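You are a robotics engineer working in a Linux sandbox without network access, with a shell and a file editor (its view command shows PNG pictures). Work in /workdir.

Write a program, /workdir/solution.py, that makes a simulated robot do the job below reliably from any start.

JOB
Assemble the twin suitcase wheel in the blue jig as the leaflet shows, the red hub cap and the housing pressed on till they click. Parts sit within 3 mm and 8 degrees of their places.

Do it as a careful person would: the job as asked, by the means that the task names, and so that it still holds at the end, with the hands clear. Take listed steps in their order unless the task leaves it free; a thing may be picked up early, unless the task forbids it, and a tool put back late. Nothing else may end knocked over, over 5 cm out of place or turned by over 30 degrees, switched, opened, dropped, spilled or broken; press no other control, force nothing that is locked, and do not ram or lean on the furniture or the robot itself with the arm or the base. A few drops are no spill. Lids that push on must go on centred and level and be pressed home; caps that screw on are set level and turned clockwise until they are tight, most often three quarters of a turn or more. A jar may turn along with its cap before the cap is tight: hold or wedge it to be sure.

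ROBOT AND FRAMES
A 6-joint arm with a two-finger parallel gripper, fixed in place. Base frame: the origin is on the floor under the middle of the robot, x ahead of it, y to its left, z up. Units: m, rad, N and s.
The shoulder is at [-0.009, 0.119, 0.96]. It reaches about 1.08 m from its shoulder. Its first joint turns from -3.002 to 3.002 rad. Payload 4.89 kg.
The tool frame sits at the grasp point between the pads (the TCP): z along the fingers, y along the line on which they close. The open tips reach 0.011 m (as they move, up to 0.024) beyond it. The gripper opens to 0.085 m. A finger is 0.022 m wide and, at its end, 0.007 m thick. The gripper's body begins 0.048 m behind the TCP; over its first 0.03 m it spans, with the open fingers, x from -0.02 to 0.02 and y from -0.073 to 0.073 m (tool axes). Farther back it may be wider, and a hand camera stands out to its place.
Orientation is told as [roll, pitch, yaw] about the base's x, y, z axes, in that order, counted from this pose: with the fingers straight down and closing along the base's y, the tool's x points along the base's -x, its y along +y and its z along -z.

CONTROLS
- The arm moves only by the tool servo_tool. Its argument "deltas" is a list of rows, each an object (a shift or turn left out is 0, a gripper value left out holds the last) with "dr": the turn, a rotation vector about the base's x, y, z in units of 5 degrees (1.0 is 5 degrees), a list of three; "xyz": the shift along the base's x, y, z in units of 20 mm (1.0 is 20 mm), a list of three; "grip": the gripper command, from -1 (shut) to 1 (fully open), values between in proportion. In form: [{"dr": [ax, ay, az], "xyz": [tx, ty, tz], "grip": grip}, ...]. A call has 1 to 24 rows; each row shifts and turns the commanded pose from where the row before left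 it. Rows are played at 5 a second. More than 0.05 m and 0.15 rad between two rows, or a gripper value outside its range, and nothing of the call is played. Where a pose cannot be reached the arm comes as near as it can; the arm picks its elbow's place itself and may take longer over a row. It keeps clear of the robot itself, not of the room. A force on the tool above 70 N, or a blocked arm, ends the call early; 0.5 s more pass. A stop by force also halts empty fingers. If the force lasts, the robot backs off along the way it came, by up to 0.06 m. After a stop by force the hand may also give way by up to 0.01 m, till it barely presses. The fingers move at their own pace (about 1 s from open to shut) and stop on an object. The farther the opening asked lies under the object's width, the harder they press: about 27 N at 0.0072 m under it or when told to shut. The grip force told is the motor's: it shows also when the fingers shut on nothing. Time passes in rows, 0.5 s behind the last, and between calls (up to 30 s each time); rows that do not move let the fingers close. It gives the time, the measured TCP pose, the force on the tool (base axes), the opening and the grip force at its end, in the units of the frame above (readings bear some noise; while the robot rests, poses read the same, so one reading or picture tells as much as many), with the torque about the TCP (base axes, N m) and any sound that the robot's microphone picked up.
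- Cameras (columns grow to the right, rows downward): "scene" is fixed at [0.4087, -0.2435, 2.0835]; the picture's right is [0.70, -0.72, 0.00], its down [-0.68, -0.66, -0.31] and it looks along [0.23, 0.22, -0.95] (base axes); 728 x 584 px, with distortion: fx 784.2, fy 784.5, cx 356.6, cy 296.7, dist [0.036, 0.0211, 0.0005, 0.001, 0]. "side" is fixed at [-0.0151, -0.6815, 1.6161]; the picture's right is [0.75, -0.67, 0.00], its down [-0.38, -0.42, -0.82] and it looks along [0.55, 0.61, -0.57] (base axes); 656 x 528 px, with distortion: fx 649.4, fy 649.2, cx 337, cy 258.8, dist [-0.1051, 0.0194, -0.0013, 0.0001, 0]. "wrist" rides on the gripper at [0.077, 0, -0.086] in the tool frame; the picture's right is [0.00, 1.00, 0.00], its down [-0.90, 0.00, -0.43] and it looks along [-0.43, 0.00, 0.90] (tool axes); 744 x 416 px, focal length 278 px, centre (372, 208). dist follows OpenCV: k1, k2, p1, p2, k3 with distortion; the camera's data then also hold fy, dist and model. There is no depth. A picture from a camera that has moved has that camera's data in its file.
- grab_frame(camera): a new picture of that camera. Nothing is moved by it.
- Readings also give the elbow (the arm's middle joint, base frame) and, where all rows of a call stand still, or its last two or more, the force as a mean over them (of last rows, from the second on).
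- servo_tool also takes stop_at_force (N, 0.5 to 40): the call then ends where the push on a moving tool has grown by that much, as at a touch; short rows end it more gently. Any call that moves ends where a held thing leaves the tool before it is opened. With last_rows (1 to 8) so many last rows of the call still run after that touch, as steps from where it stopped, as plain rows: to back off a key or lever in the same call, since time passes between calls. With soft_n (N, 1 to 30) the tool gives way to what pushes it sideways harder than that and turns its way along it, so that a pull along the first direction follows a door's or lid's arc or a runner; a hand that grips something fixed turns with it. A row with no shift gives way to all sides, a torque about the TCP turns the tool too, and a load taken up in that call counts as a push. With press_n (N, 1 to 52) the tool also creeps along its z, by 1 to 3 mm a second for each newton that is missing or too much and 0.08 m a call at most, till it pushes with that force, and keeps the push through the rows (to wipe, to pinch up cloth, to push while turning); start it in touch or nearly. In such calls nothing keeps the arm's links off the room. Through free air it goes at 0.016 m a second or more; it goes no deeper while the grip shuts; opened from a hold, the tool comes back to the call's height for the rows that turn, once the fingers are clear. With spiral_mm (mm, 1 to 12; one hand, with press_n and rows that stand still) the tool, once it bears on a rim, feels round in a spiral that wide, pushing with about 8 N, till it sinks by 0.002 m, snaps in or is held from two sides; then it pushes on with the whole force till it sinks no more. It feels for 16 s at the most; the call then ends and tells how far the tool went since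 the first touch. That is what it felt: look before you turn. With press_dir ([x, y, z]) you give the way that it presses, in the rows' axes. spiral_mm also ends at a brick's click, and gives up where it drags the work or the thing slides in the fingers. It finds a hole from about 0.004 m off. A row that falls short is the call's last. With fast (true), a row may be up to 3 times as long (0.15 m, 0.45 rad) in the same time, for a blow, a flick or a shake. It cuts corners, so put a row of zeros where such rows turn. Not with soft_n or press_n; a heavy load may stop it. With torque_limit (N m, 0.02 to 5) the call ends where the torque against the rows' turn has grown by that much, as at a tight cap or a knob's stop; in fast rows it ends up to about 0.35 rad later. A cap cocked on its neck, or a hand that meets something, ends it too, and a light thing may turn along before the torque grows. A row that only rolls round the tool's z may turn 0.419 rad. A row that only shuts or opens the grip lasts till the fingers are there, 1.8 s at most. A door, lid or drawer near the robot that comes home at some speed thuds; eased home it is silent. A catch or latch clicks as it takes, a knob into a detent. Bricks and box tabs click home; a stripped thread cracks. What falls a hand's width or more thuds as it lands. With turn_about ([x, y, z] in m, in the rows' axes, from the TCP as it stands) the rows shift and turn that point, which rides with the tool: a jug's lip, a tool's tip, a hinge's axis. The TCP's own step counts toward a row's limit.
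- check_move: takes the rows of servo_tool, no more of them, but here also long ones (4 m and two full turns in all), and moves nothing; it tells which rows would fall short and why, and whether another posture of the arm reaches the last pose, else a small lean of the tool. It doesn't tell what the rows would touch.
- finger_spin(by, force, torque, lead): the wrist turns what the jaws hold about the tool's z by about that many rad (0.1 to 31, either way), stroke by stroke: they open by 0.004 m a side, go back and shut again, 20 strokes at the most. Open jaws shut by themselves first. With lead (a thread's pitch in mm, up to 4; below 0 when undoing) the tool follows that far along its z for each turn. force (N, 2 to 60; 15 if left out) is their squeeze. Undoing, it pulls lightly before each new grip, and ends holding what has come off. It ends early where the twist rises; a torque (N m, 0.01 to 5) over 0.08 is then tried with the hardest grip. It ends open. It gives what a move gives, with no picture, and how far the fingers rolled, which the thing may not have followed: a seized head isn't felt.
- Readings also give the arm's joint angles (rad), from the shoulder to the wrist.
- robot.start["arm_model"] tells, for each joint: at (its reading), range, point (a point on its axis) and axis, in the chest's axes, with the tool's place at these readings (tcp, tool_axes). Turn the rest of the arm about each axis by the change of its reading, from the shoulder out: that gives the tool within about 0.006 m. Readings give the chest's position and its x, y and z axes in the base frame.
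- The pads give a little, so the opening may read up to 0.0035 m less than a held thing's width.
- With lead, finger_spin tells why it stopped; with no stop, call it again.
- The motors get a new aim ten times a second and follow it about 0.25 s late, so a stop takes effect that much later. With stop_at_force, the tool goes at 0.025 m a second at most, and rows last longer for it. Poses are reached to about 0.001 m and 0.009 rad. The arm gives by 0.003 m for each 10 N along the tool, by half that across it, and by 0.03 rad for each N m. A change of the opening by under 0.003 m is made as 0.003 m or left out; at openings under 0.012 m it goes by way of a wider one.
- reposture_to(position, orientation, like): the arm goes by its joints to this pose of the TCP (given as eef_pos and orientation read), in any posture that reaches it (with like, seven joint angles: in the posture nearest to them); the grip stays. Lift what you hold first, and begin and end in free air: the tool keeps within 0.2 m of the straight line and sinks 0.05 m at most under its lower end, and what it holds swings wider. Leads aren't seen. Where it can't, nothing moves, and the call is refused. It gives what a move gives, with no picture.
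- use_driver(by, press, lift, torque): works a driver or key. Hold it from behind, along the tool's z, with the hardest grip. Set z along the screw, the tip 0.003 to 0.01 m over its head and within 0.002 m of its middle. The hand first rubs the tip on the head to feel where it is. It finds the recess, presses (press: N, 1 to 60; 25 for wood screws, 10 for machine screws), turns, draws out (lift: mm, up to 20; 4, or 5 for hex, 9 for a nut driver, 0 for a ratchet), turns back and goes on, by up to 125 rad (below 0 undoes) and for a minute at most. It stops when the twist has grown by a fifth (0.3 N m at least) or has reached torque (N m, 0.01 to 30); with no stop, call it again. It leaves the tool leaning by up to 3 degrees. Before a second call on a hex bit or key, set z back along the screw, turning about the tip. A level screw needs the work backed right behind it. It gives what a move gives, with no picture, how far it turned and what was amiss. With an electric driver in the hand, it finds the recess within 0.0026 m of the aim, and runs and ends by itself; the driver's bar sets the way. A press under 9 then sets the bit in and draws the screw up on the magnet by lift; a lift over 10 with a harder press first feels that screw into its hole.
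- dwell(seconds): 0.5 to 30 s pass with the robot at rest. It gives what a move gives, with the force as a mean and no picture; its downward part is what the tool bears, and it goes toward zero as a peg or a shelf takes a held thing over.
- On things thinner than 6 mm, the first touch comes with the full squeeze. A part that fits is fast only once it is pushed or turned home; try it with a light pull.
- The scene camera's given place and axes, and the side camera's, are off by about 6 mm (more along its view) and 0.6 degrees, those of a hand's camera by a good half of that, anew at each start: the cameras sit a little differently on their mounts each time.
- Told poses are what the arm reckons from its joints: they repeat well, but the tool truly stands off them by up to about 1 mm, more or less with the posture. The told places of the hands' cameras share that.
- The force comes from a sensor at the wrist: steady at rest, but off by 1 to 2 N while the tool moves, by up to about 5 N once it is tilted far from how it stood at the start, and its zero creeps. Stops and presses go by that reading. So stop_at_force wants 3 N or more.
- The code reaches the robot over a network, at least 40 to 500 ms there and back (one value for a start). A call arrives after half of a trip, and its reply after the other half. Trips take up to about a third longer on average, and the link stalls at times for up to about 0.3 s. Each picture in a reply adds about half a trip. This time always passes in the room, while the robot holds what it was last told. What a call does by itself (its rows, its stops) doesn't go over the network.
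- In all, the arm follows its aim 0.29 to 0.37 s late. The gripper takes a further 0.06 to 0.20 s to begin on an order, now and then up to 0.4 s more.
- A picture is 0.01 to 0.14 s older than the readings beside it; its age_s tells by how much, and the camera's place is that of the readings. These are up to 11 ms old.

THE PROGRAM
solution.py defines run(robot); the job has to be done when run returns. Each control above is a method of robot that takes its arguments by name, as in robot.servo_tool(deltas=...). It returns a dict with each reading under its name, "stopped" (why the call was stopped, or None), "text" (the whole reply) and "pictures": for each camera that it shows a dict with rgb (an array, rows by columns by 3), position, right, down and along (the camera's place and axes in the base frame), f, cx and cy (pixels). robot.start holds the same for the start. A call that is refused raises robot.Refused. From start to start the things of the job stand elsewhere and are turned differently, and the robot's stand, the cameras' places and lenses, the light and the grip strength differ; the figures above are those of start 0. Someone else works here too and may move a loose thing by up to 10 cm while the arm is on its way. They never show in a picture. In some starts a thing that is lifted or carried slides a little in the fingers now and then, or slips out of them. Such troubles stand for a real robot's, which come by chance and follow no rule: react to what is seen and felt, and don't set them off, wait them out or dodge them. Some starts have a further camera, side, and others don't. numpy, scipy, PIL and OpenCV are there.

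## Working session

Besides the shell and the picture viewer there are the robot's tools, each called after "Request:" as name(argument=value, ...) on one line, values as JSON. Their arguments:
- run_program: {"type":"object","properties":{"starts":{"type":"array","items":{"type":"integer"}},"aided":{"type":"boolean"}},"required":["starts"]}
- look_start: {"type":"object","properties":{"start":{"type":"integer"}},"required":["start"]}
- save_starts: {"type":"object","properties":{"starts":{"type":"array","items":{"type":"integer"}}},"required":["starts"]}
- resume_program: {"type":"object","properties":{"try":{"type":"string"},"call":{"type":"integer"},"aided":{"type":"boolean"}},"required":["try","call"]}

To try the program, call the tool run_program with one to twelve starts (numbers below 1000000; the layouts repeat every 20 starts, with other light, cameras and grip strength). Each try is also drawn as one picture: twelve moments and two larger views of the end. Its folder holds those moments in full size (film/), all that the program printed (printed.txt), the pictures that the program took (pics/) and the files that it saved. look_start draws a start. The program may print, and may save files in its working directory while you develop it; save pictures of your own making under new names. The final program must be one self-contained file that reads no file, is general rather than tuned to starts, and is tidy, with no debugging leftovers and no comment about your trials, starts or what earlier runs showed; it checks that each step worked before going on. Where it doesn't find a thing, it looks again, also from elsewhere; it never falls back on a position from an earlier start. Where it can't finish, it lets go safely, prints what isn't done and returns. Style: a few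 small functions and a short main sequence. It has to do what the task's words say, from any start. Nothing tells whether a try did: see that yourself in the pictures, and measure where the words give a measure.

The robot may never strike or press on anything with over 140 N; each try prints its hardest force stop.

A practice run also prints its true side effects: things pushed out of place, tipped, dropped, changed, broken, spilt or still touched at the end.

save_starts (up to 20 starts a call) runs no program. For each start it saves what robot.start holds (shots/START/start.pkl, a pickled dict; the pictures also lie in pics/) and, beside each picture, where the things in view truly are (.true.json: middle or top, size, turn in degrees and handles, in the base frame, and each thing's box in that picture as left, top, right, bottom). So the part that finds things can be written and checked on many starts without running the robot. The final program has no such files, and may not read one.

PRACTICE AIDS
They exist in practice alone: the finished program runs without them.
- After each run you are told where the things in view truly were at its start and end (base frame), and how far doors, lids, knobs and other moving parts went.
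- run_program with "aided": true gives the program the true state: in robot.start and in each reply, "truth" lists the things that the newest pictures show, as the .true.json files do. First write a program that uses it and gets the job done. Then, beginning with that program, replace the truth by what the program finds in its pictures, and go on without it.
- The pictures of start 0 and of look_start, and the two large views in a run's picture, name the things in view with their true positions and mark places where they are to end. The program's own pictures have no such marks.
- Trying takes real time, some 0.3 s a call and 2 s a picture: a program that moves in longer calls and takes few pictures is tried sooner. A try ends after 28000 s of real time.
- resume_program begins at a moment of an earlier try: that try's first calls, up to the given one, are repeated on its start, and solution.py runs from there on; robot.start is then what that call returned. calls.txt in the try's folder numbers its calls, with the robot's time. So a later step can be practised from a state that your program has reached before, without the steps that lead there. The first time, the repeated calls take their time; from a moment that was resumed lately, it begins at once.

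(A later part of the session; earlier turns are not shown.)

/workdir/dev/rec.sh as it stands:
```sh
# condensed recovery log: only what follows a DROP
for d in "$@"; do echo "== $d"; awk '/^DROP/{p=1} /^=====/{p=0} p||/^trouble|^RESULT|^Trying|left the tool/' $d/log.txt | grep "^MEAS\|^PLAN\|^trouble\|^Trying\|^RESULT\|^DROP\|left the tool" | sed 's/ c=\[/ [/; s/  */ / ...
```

Request:
run_program(starts=[120,121,122,136], aided=true)

```text
start 120: the program ran to its end; ended at 1607 s after 915 calls; force stops 0; side effects: none; picture: runs/021_start120/film.png
truly, at the start (base frame, m): axle pin middle [0.734, 0.332, 0.766], turned 91.0 degrees; suitcase wheel middle [0.894, 0.175, 0.746], turned 126.0 degrees; suitcase wheel middle [0.609, 0.143, 0.746], turned 150.0 degrees; wheel fork middle [0.826, -0.178, 0.768], turned 0.0 degrees; thrust bearing middle [0.745, -0.173, 0.763], turned 0.0 degrees; hub cap middle [0.895, -0.121, 0.746], turned 17.0 degrees; wheel housing middle [0.68, -0.039, 0.76], turned -3.0 degrees
truly, at the end (base frame, m): axle pin middle [0.705, 0.185, 0.766], turned 158.0 degrees; suitcase wheel middle [0.894, 0.175, 0.746], turned 126.0 degrees; suitcase wheel middle [0.609, 0.143, 0.746], turned 150.0 degrees; wheel fork middle [0.725, 0.257, 0.755], turned 133.0 degrees; thrust bearing middle [0.608, 0.283, 0.757], turned 130.0 degrees; hub cap middle [0.631, 0.235, 0.746], turned -135.0 degrees; wheel housing middle [0.649, -0.036, 0.76], turned -129.0 degrees; fork rest middle [0.785, -0.174, 0.751], turned -91.0 degrees; leaflet middle [1.062, -0.038, 0.873], turned -87.0 degrees
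truly, parts that move: white card box inner wall turns from 90 (shut) to 0 (open) degrees: -0 at the start, -0 to -0 on the way, -0 at the end; white card box wall top turns from 90 (shut) to 0 (open) degrees: -0 at the start, -0 to -0 on the way, -0 at the end; white card box front wall turns from 90 (shut) to 0 (open) degrees: -0 at the start, -0 to -0 on the way, -0 at the end; white card box left front ear turns from 90 (shut) to 0 (open) degrees: -0 at the start, -0 to -0 on the way, -0 at the end; white card box right front ear turns from 90 (shut) to 0 (open) degrees: -0 at the start, -0 to -0 on the way, -0 at the end; stapler arm turns from 0 (shut) to 9 (open) degrees: -0 at the start, -0 to -0 on the way, -0 at the end

start 121: the program ran to its end; ended at 1841 s after 921 calls; force stops 0; side effects: sw cap on the floor; picture: runs/021_start121/film.png
truly, at the start (base frame, m): axle pin middle [0.596, 0.167, 0.766], turned 38.0 degrees; suitcase wheel middle [0.719, 0.127, 0.746], turned 6.0 degrees; suitcase wheel middle [0.569, 0.089, 0.746], turned 79.0 degrees; wheel fork middle [0.797, -0.203, 0.768], turned 7.0 degrees; thrust bearing middle [0.715, -0.209, 0.763], turned 7.0 degrees; hub cap middle [0.625, 0.006, 0.746], turned 117.0 degrees; wheel housing middle [0.598, -0.073, 0.76], turned -20.0 degrees; roll of webbing middle [0.59, 0.455, 0.75], turned -90.0 degrees
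truly, at the end (base frame, m): 
truly, parts that move: white card box inner wall turns from 90 (shut) to 0 (open) degrees: -0 at the start, -0 to -0 on the way, -0 at the end; white card box wall top turns from 90 (shut) to 0 (open) degrees: -0 at the start, -0 to -0 on the way, -0 at the end; white card box left front ear turns from 90 (shut) to 0 (open) degrees: -0 at the start, -0 to -0 on the way, -0 at the end; white card box front wall turns from 90 (shut) to 0 (open) degrees: -0 at the start, -0 to -0 on the way, -0 at the end

start 122: the program ran to its end; ended at 1055 s after 601 calls; force stops 0; side effects: none; picture: runs/021_start122/film.png
truly, at the start (base frame, m): axle pin middle [0.569, 0.015, 0.766], turned 17.0 degrees; suitcase wheel middle [0.883, 0.072, 0.746], turned 0.0 degrees; suitcase wheel middle [0.636, 0.228, 0.746], turned 5.0 degrees; wheel fork middle [0.832, -0.087, 0.768], turned -6.0 degrees; thrust bearing middle [0.752, -0.073, 0.763], turned -6.0 degrees; hub cap middle [0.905, -0.064, 0.746], turned 28.0 degrees; wheel housing middle [0.633, -0.035, 0.76], turned -17.0 degrees
truly, at the end (base frame, m): axle pin middle [0.63, 0.136, 0.766], turned 36.0 degrees; suitcase wheel middle [0.883, 0.072, 0.746], turned 0.0 degrees; suitcase wheel middle [0.636, 0.228, 0.746], turned 5.0 degrees; wheel fork middle [0.654, 0.066, 0.755], turned 0.0 degrees; thrust bearing middle [0.682, 0.31, 0.757], turned -155.0 degrees; hub cap middle [0.732, 0.261, 0.746], turned -179.0 degrees; wheel housing middle [0.605, 0.017, 0.76], turned -180.0 degrees; fork rest middle [0.792, -0.077, 0.751], turned -96.0 degrees
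truly, parts that move: white card box inner wall turns from 90 (shut) to 0 (open) degrees: -0 at the start, -0 to -0 on the way, -0 at the end; stapler arm turns from 0 (shut) to 9 (open) degrees: -0 at the start, -0 to -0 on the way, -0 at the end; white card box wall top turns from 90 (shut) to 0 (open) degrees: -0 at the start, -0 to -0 on the way, -0 at the end; white card box front wall turns from 90 (shut) to 0 (open) degrees: -0 at the start, -0 to -0 on the way, -0 at the end; white card box left front ear turns from 90 (shut) to 0 (open) degrees: -0 at the start, -0 to -0 on the way, -0 at the end

start 136: the program ran to its end; ended at 1583 s after 821 calls; force stops 0; side effects: sw race on the floor; picture: runs/021_start136/film.png
truly, at the start (base frame, m): axle pin middle [0.86, 0.068, 0.766], turned 64.0 degrees; suitcase wheel middle [0.621, 0.151, 0.746], turned 55.0 degrees; suitcase wheel middle [0.886, 0.226, 0.746], turned 97.0 degrees; wheel fork middle [0.831, -0.062, 0.768], turned 3.0 degrees; thrust bearing middle [0.75, -0.061, 0.763], turned 3.0 degrees; hub cap middle [0.913, 0.029, 0.746], turned -177.0 degrees; wheel housing middle [0.641, 0.035, 0.76], turned 21.0 degrees
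truly, at the end (base frame, m): axle pin middle [0.704, 0.26, 0.766], turned -94.0 degrees; suitcase wheel middle [0.621, 0.151, 0.746], turned 55.0 degrees; suitcase wheel middle [0.923, 0.253, 0.746], turned 101.0 degrees; wheel fork middle [0.631, -0.117, 0.755], turned 3.0 degrees; thrust bearing middle [0.513, -2.034, 0.017], turned -87.0 degrees; hub cap middle [0.629, 0.26, 0.746], turned 149.0 degrees; wheel housing middle [0.63, 0.042, 0.76], turned -180.0 degrees; fork rest middle [0.79, -0.06, 0.751], turned -87.0 degrees; leaflet middle [1.077, 0.126, 0.873], turned -99.0 degrees
truly, parts that move: white card box inner wall turns from 90 (shut) to 0 (open) degrees: -0 at the start, -0 to -0 on the way, -0 at the end; white card box wall top turns from 90 (shut) to 0 (open) degrees: -0 at the start, -0 to -0 on the way, -0 at the end; white card box front wall turns from 90 (shut) to 0 (open) degrees: -0 at the start, -0 to -0 on the way, -0 at the end; white card box right front ear turns from 90 (shut) to 0 (open) degrees: -0 at the start, -0 to -0 on the way, -0 at the end; stapler arm turns from 0 (shut) to 9 (open) degrees: -0 at the start, -0 to -0 on the way, -0 at the end; white card box left front ear turns from 90 (shut) to 0 (open) degrees: -0 at the start, -0 to -0 on the way, -0 at the end
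```

```bash
cd /workdir && sh dev/rec.sh runs/021_* | sed 's/ err=\[[^]]*\]//; s/ low=.*//; s/stopped in row [0-9]*: //; s/; the commanded.*//' | cut -c1-110
```

```text
== runs/021_start120
DROP axle pin
MEAS v26 axle pin q=0.61 [714.7 279.3 747.3] ypr=[-134 -180 -81] tilt=99
PLAN [-44 -20 0] w 8 cost 1.79 down 1.39 [-0 70 -0] off 0.08
MEAS v30 axle pin q=0.90 [709 189.9 765.8] ypr=[0 -0 -0] tilt=0
PLAN [-15 -0 -0] w 8 cost 0.14 final
RESULT axle pin recovered, fails 0
DROP fork
MEAS v51 fork q=0.69 [868.4 -0.4 754.3] ypr=[-118 -155 -3] tilt=86
PLAN [-28 -20 -5] w 32 cost 3.23 down 3.06 [0 -18 -10] off 0.00
MEAS v55 fork q=0.69 [734.8 286.9 754.3] ypr=[-51 -160 -5] tilt=86
PLAN [-51 -0 -5] w 7.6 cost 2.93 down 2.23 [0 70 10] off 0.18
MEAS v59 fork none near [730.6 284.7 739.6] best q=0.23
MEAS v66 fork q=0.73 [690.2 249.5 754.4] ypr=[121 -172 -11] tilt=78
PLAN [121 -20 -11] w 7.6 cost 3.27 down 2.21 [-0 62 10] off 0.32
MEAS v70 fork none near [730.6 284.7 739.6] best q=0.00
MEAS v77 fork q=0.73 [813.4 223.3 754.9] ypr=[-145 -87 8] tilt=99
PLAN [35 15 -8] w 7.6 cost 2.15 down 1.58 [-0 -22 5] off 0.17
MEAS v81 fork q=0.66 [732.7 275 754.3] ypr=[-143 -28 -2] tilt=88
PLAN [-53 -10 2] w 32 cost 1.30 down 1.02 [-0 -7 10] off 0.00
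trouble: the fork could not be turned the right way up
MEAS v93 fork q=0.67 [632.9 237.5 754.3] ypr=[-50 -20 -5] tilt=86
PLAN [-138 -5 20] w 32 cost 0.96 final
RESULT fork recovered, fails 1
DROP hub cap
MEAS v110 hub cap q=0.98 [842.6 -89.9 745 ] ypr=[180 -180 0] tilt=180
PLAN [-0 -20 -0] w 21.5 cost 2.88 down 2.23 [-0 70 -0] off 0.57
MEAS v114 hub cap q=0.80 [611.7 260.6 751.4] ypr=[-50 -180 86] tilt=84
PLAN [-139 -20 -0] w 21.5 cost 2.14 down 1.29 [-0 70 -0] off 0.28
MEAS v118 hub cap q=0.93 [605.5 259.1 745 ] ypr=[180 -180 0] tilt=180
PLAN [90 -20 -0] w 21.5 cost 3.07 down 2.23 [-0 70 -0] off 0.57
MEAS v122 hub cap q=0.97 [609.3 262.8 750.7] ypr=[-50 0 87] tilt=85
PLAN [41 -10 0] w 21.5 cost 1.86 down 1.35 [-0 70 0] off 0.20
MEAS v126 hub cap q=1.00 [606.1 258.8 746 ] ypr=[-0 0 0] tilt=0
PLAN [-0 0 0] w 21.5 cost 0.18 final
RESULT hub cap recovered, fails 0
DROP thrust bearing
MEAS v147 thrust bearing q=0.76 [766.2 -47.1 745.6] ypr=[93 93 -90] tilt=0
PLAN [0 -20 -0] w 33 cost 1.74 down 1.23 [-0 70 -0] off 0.40
MEAS v151 thrust bearing q=0.79 [611.1 277.2 757.1] ypr=[-50 0 -0] tilt=90
PLAN [40 0 0] w 33 cost 0.24 final
RESULT thrust bearing recovered, fails 0
trouble: the housing has moved or was missed
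DROP housing
MEAS v180 housing q=0.84 [768.4 -97 755.7] ypr=[-115 -126 -90] tilt=0
PLAN [-79 -20 0] w 58 cost 1.56 down 1.23 [0 70 0] off 0.02
MEAS v184 housing q=0.82 [655.9 14.7 759.7] ypr=[-0 0 0] tilt=90
PLAN [-90 0 -0] w 45 cost 1.07 final
RESULT housing recovered, fails 0
== runs/021_start121
DROP axle pin
MEAS v26 axle pin q=0.61 [686.8 103.5 755.3] ypr=[-81 -1 -82] tilt=82
PLAN [10 -20 -0] w 8 cost 2.07 down 2.01 [0 -3 0] off 0.00
trouble: the axle pin has moved or was missed
MEAS v38 axle pin q=0.60 [571.3 130.7 748.6] ypr=[100 178 -81] tilt=99
PLAN [12 0 0] w 8 cost 2.10 down 2.00 [-0 0 0] off 0.02
trouble: the axle pin has moved or was missed
MEAS v50 axle pin q=0.59 [571.2 130.6 748.5] ypr=[100 178 -81] tilt=99
PLAN [12 15 0] w 8 cost 2.28 down 2.05 [-0 15 0] off 0.15
MEAS v53 axle pin q=0.61 [630.8 181.7 748.5] ypr=[-0 180 -81] tilt=99
PLAN [90 -20 -0] w 8 cost 1.76 down 1.39 [0 70 0] off 0.08
MEAS v57 axle pin q=0.92 [631.3 207.3 766.8] ypr=[0 -0 -0] tilt=0
PLAN [0 -0 -0] w 8 cost 0.21 final
RESULT axle pin recovered, fails 2
DROP fork
MEAS v74 fork q=0.67 [862.8 -42.5 755.4] ypr=[40 -20 -5] tilt=86
PLAN [-48 -5 20] w 32 cost 0.70 final
RESULT fork recovered, fails 0
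DROP hub cap
MEAS v101 hub cap q=0.47 [606.1 441.5 751.5] ypr=[53 180 90]
PLAN [-38 15 0] w 21.5 cost 2.65 down 2.05 [0 15 -0] off 0.15
trouble: the hub cap has moved or was missed
MEAS v119 hub cap q=0.47 [606.1 441.5 751.5] ypr=[-128 -0 90]
PLAN [-38 -0 -0] w 21.5 cost 2.92 down 2.00 [-0 -0 -0] off 0.00
trouble: the hub cap has moved or was missed
MEAS v136 hub cap q=0.41 [578.8 438.4 764.9] ypr=[-24 -4 83]
PLAN [62 -20 -0] w 21.5 cost 1.87 down 1.21 [-0 63 -0] off 0.28
trouble: the hub cap has moved or was missed
MEAS v154 hub cap q=0.41 [584.2 453.7 764.5] ypr=[-118 2 74]
PLAN [-26 -10 1] w 21.5 cost 2.43 down 1.21 [-0 64 -0] off 0.28
trouble: the hub cap has moved or was missed
MEAS v172 hub cap q=0.43 [589 434.6 764.2] ypr=[145 175 88]
PLAN [50 0 0] w 21.5 cost 2.40 down 1.59 [-0 70 -0] off 0.15
trouble: the hub cap has moved or was missed
RESULT hub cap FAILED
DROP thrust bearing
MEAS v188 thrust bearing q=0.89 [717.9 -172 769.9] ypr=[5 0 0]
PLAN [95 -0 0] w 33 cost 0.34 final
RESULT thrust bearing recovered, fails 0
DROP housing
MEAS v209 housing q=0.77 [675.1 -122.4 764.5] ypr=[22 90 -19]
PLAN [22 -20 -19] w 31 cost 1.71 down 1.24 [-0 70 0] off 0.00
MEAS v213 housing q=0.85 [561 236.3 760.8] ypr=[-90 -0 0]
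PLAN [-0 -0 -0] w 45 cost 1.18 down 1.00 [-0 0 -0] off 0.00
MEAS v217 housing q=0.89 [560.1 239.5 760.8] ypr=[-50 0 0]
PLAN [-140 0 -0] w 45 cost 0.42 final
RESULT housing recovered, fails 0
== runs/021_start122
DROP axle pin
MEAS v26 axle pin q=0.53 [621.9 51.1 748.2] ypr=[90 -179 -81] tilt=99
PLAN [-1 15 -0] w 8 cost 2.08 down 2.05 [0 15 0] off 0.02
MEAS v30 axle pin q=0.54 [655.9 108.8 748.2] ypr=[-3 180 -81] tilt=99
PLAN [87 -20 -0] w 8 cost 1.72 down 1.39 [0 70 0] off 0.08
MEAS v34 axle pin q=0.90 [631 133.8 766.5] ypr=[0 -0 0] tilt=0
PLAN [0 -0 0] w 8 cost 0.11 final
RESULT axle pin recovered, fails 0
DROP fork
MEAS v55 fork q=0.71 [961.6 -158.8 755.6] ypr=[-11 -92 9] tilt=99
PLAN [-11 -20 9] w 7.6 cost 2.01 down 1.17 [-0 52 -5] off 0.17
MEAS v59 fork q=0.69 [655.6 66.7 755.2] ypr=[-41 -20 -5] tilt=86
PLAN [-129 -5 20] w 32 cost 0.79 final
RESULT fork recovered, fails 0
DROP hub cap
MEAS v76 hub cap q=0.91 [874.8 26.6 751.8] ypr=[172 2 84] tilt=84
PLAN [-96 -20 0] w 21.5 cost 1.99 down 1.21 [-0 64 -0] off 0.28
MEAS v80 hub cap q=0.84 [730.7 231.8 751.5] ypr=[179 179 85] tilt=84
PLAN [88 -20 0] w 21.5 cost 1.89 down 1.32 [-0 70 0] off 0.28
MEAS v84 hub cap none near [730.7 235.8 740.7] best q=0.32
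MEAS v91 hub cap q=1.00 [806 250.2 746.5] ypr=[-0 0 -0] tilt=0
PLAN [-0 0 -0] w 21.5 cost 0.11 final
RESULT hub cap recovered, fails 0
DROP thrust bearing
MEAS v108 thrust bearing q=0.84 [767.7 3 757.6] ypr=[54 -0 0] tilt=90
PLAN [-36 0 0] w 33 cost 0.23 final
RESULT thrust bearing recovered, fails 0
DROP housing
MEAS v125 housing q=0.80 [653 -68.7 760.5] ypr=[-33 0 0] tilt=90
PLAN [-123 0 -0] w 45 cost 0.41 final
RESULT housing recovered, fails 0
== runs/021_start136
DROP axle pin
MEAS v22 axle pin q=0.90 [780.9 106 789 ] ypr=[-0 -0 -0] tilt=0
PLAN [-0 -0 -0] w 8 cost 0.25 final
RESULT axle pin recovered, fails 0
DROP fork
MEAS v39 fork q=0.75 [691 -9.4 755.7] ypr=[90 -28 -2] tilt=88
PLAN [-0 -20 -2] w 32 cost 1.17 down 1.10 [-0 -22 -10] off 0.00
MEAS v43 fork q=0.71 [626.2 -111.7 755.5] ypr=[25 -32 0] tilt=90
PLAN [-65 -10 2] w 32 cost 1.39 down 1.05 [-0 -15 -10] off 0.00
MEAS v47 fork q=0.71 [627.5 -110.2 755.7] ypr=[23 -20 -5] tilt=86
PLAN [-65 -5 20] w 32 cost 0.95 final
RESULT fork recovered, fails 0
DROP hub cap
MEAS v64 hub cap q=0.90 [852.1 102.8 752.3] ypr=[20 -0 84] tilt=84
PLAN [109 -10 -0] w 21.5 cost 1.99 down 1.30 [-0 70 -0] off 0.20
 do #313 lay_down t=616.8 p=[733.1 257.3 867.7] a=[63.9 13.4 -0.1] w=0.0 ['heard: thud', 'the held thing left 
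trouble: the held thing left the tool
MEAS v72 hub cap q=0.89 [764.4 186.1 746.3] ypr=[180 -180 -0] tilt=180
PLAN [-90 -20 0] w 21.5 cost 3.10 down 2.23 [-0 70 -0] off 0.57
 do #348 lift t=677.9 p=[764 196.9 867.7] a=[-90 -20.2 0.1] w=0.0 ['the held thing left the tool']
trouble: the held thing left the tool
MEAS v80 hub cap q=0.92 [690.2 232.5 746.3] ypr=[-180 -180 -0] tilt=180
PLAN [0 -20 0] w 21.5 cost 2.92 down 2.23 [0 70 -0] off 0.57
MEAS v84 hub cap none near [729.6 335.7 741 ] best q=0.17
MEAS v91 hub cap q=1.00 [800.7 367 747.1] ypr=[0 0 -0] tilt=0
PLAN [0 0 -0] w 21.5 cost 0.18 final
RESULT hub cap recovered, fails 2
DROP thrust bearing
MEAS v108 thrust bearing q=0.93 [756.1 -42.2 770.3] ypr=[4 0 -0] tilt=90
PLAN [-86 -0 -0] w 33 cost 0.39 final
RESULT thrust bearing recovered, fails 0
 do #517 lay_down t=983.8 p=[744.4 139.3 871.6] a=[-75.9 -0.6 0 ] w=0.0 ['the held thing left the tool']
trouble: the held thing left the tool
MEAS v120 thrust bearing q=0.50 [887 226.4 754.1] ypr=[-84 -84 -58] tilt=90
PLAN [1 -20 3] w 33 cost 2.38 down 2.04 [0 12 -0] off 0.23
 do #562 pick {'grip': 0} t=1068.0 p=[874.5 225.3 779 ] a=[0.9 -20.4 3.5] w=0.0 ['the held thing left the tool
trouble: the thrust bearing has moved or was missed
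MEAS v132 thrust bearing q=0.46 [888.3 249.1 750.1] ypr=[-15 -15 -75] tilt=90
PLAN [-90 -20 4] w 33 cost 1.85 down 1.19 [-0 56 -0] off 0.08
trouble: the thrust bearing has moved or was missed
MEAS v144 thrust bearing q=0.48 [901.6 240.2 756.2] ypr=[-115 -115 -53] tilt=90
PLAN [126 -0 -20] w 33 cost 2.24 down 1.19 [-0 58 0] off 0.00
trouble: the thrust bearing has moved or was missed
MEAS v156 thrust bearing q=0.45 [921.1 257.5 750.1] ypr=[-16 -16 -75] tilt=90
PLAN [-61 -10 11] w 33 cost 2.10 down 1.23 [-0 70 -0] off 0.18
trouble: the thrust bearing has moved or was missed
RESULT thrust bearing FAILED
DROP housing
MEAS v173 housing q=0.77 [754.3 -76.5 767.8] ypr=[102 -57 89] tilt=180
PLAN [-45 -20 1] w 45 cost 1.54 down 1.24 [-0 70 -0] off 0.00
MEAS v177 housing q=0.85 [630.3 58.2 761 ] ypr=[-180 -0 0] tilt=90
PLAN [90 0 0] w 45 cost 0.30 final
RESULT housing recovered, fails 0
```

```bash
cd /workdir && f() { awk "/^MEAS v$2 /{p=1} /^MEAS v$3 /{exit} p" runs/021_start$1/log.txt | grep "lay_down\|release" | sed "s/  */ /g; s/{'stop_at_force': \([0-9]\)}/\1N/; s/ t=[0-9.]*//" | cut -c1-140; echo; }; f 120 55 59; f 120 66 70; f 122 80 84; f 136 80 84; f 120 114 118
```

```text
 mv #261 lay_down p=[758.2 303.9 883.9] a=[40. 26.2 10.2] F=[0.5, -0.9, 0.3] w=8.8 
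 do #262 lay_down p=[756.2 302.8 883.9] a=[40. 31.7 10.1] F=[0.8, -1.1, -0.3] w=8.8 ['out of reach, approached as far as the arm can: row 2 
 do #263 lay_down p=[755.8 302.1 883.6] a=[39.9 31.7 10.2] F=[0.9, -1.1, -0.5] w=8.8 ['out of reach, approached as far as the arm can: row 1
 do #264 lay_down 5N p=[753.8 301.5 865.1] a=[40.2 33.2 10. ] F=[0.4, -1.0, 0.7] w=8.8 ['out of reach, approached as far as the arm can: row
 do #265 lay_down 4N p=[753.6 301.7 853.3] a=[40.2 33.2 10. ] F=[0.5, -1.1, 0.4] w=8.8 
 do #266 release {'grip': 22} p=[753.6 301.6 853.2] a=[40.4 33.2 10. ] F=[0.5, -0.9, 0.9] w=21.6 
 do #267 lay_down p=[756. 304.2 854.6] a=[40.3 33. 9.5] F=[0.4, -0.5, 0.6] w=21.6 ['out of reach, approached as far as the arm can: row 2 (r

 mv #315 lay_down p=[758. 302.1 884.1] a=[40.2 26. 9.9] F=[0.5, -0.6, -0.3] w=8.8 
 do #316 lay_down p=[755.6 301. 884.2] a=[40.1 31.8 10.1] F=[0.6, -1.3, 0.2] w=8.8 ['out of reach, approached as far as the arm can: row 2 (
 do #317 lay_down p=[754.1 300.8 883.2] a=[40. 32.5 9.9] F=[0.3, -1.1, 0.3] w=8.8 ['out of reach, approached as far as the arm can: row 1 (r
 do #318 lay_down 5N p=[753.1 300. 863.4] a=[40.4 33.5 9.7] F=[1.1, -1.2, 0.2] w=8.8 ['out of reach, approached as far as the arm can: row 3
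 do #319 lay_down 4N p=[753.1 300. 851.6] a=[40.4 33.5 9.6] F=[1.2, -0.6, 0.8] w=8.8 
 do #320 release {'grip': 22} p=[753.1 300. 851.6] a=[40.4 33.5 9.6] F=[1.1, -0.6, 1.1] w=21.6 
 do #321 lay_down p=[755.6 302.1 853.8] a=[40.4 33.4 9.7] F=[0.3, -0.4, 0.0] w=21.6 ['out of reach, approached as far as the arm can: row 2 

 mv #387 lay_down p=[744.5 246.8 868.6] a=[40.1 26.3 0. ] F=[0.9, -0.3, 0.2] w=21.8 
 do #388 lay_down p=[743.9 246.1 867.6] a=[40.1 44.8 -0.2] F=[1.8, -0.6, -0.1] w=21.8 ['out of reach, approached as far as the arm can: row 
 do #389 lay_down p=[742.5 245.6 868.2] a=[39.9 44.9 -0.1] F=[1.6, -0.7, 0.0] w=21.8 ['out of reach, approached as far as the arm can: row 1
 do #390 lay_down 5N p=[741.4 245.3 848.4] a=[40. 46.2 0. ] F=[1.6, -0.1, -0.1] w=21.8 ['out of reach, approached as far as the arm can: row
 do #391 lay_down 4N p=[741.9 245.3 836.3] a=[40. 46.2 0. ] F=[1.8, -0.3, 0.2] w=21.8 
 do #392 release {'grip': 36} p=[741.9 245.3 836.4] a=[40. 46.2 0. ] F=[1.6, 0.1, 0.0] w=35.2 
 do #393 lay_down p=[743.2 247.4 837.9] a=[40.1 46. -0.1] F=[1.4, -0.4, -0.3] w=35.2 ['out of reach, approached as far as the arm can: row 1

 mv #384 lay_down p=[749.2 351.7 869.2] a=[40. 26.2 0.1] F=[0.4, -1.1, 0.9] w=22.0 
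 do #385 lay_down p=[748.3 350.3 868.9] a=[40. 31.6 -0.1] F=[0.6, -0.7, 0.7] w=22.0 ['out of reach, approached as far as the arm can: row 2 
 do #386 lay_down p=[747. 350.1 868.5] a=[40. 31.7 -0.1] F=[0.2, -0.9, 0.2] w=22.0 ['out of reach, approached as far as the arm can: row 1 (
 do #387 lay_down 5N p=[745.4 349.4 858.2] a=[39.9 32.7 -0.2] F=[0.8, -0.4, 0.6] w=22.0 ['out of reach, approached as far as the arm can: ro
 do #388 lay_down 4N p=[745.5 349.5 846.1] a=[39.9 32.7 -0.2] F=[0.5, -0.5, 0.5] w=22.0 
 do #389 release {'grip': 36} p=[745.5 349.6 846.1] a=[39.9 32.7 -0.2] F=[0.3, -0.2, 0.0] w=35.6 
 do #390 lay_down p=[748. 352.1 847.7] a=[40. 32.6 -0.3] F=[0.5, -0.5, 0.3] w=35.6 ['out of reach, approached as far as the arm can: row 2 (

 mv #551 lay_down p=[620. 269.8 868.8] a=[ 8.9 18.3 0. ] F=[0.4, 0.0, -0.1] w=21.2 
 mv #552 lay_down p=[620.3 270.3 868.9] a=[40.2 26.3 0.1] F=[-0.7, -0.4, -0.3] w=21.2 
 mv #553 lay_down p=[618.9 270.6 869.2] a=[40.1 70. -0.1] F=[-0.1, -1.6, 0.6] w=21.2 
 do #554 lay_down 5N p=[619.3 271.1 769.7] a=[40.1 70. -0.1] F=[0.0, -2.1, 0.1] w=21.2 
 do #555 lay_down 4N p=[619.9 271.7 761.4] a=[40.1 69.7 -0.1] F=[0.7, -2.1, 0.9] w=21.2 ['stopped in row 7: FS']
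 do #556 release {'grip': 36} p=[620.1 272.1 760.4] a=[40.2 69.9 -0.1] F=[0.8, -1.0, 0.4] w=36.0 
 do #557 lay_down p=[634.7 284.9 768.3] a=[40.2 69.7 -0.1] F=[-0.2, -2.0, 0.6] w=36.0 ['out of reach, approached as far as the arm can: row 
```

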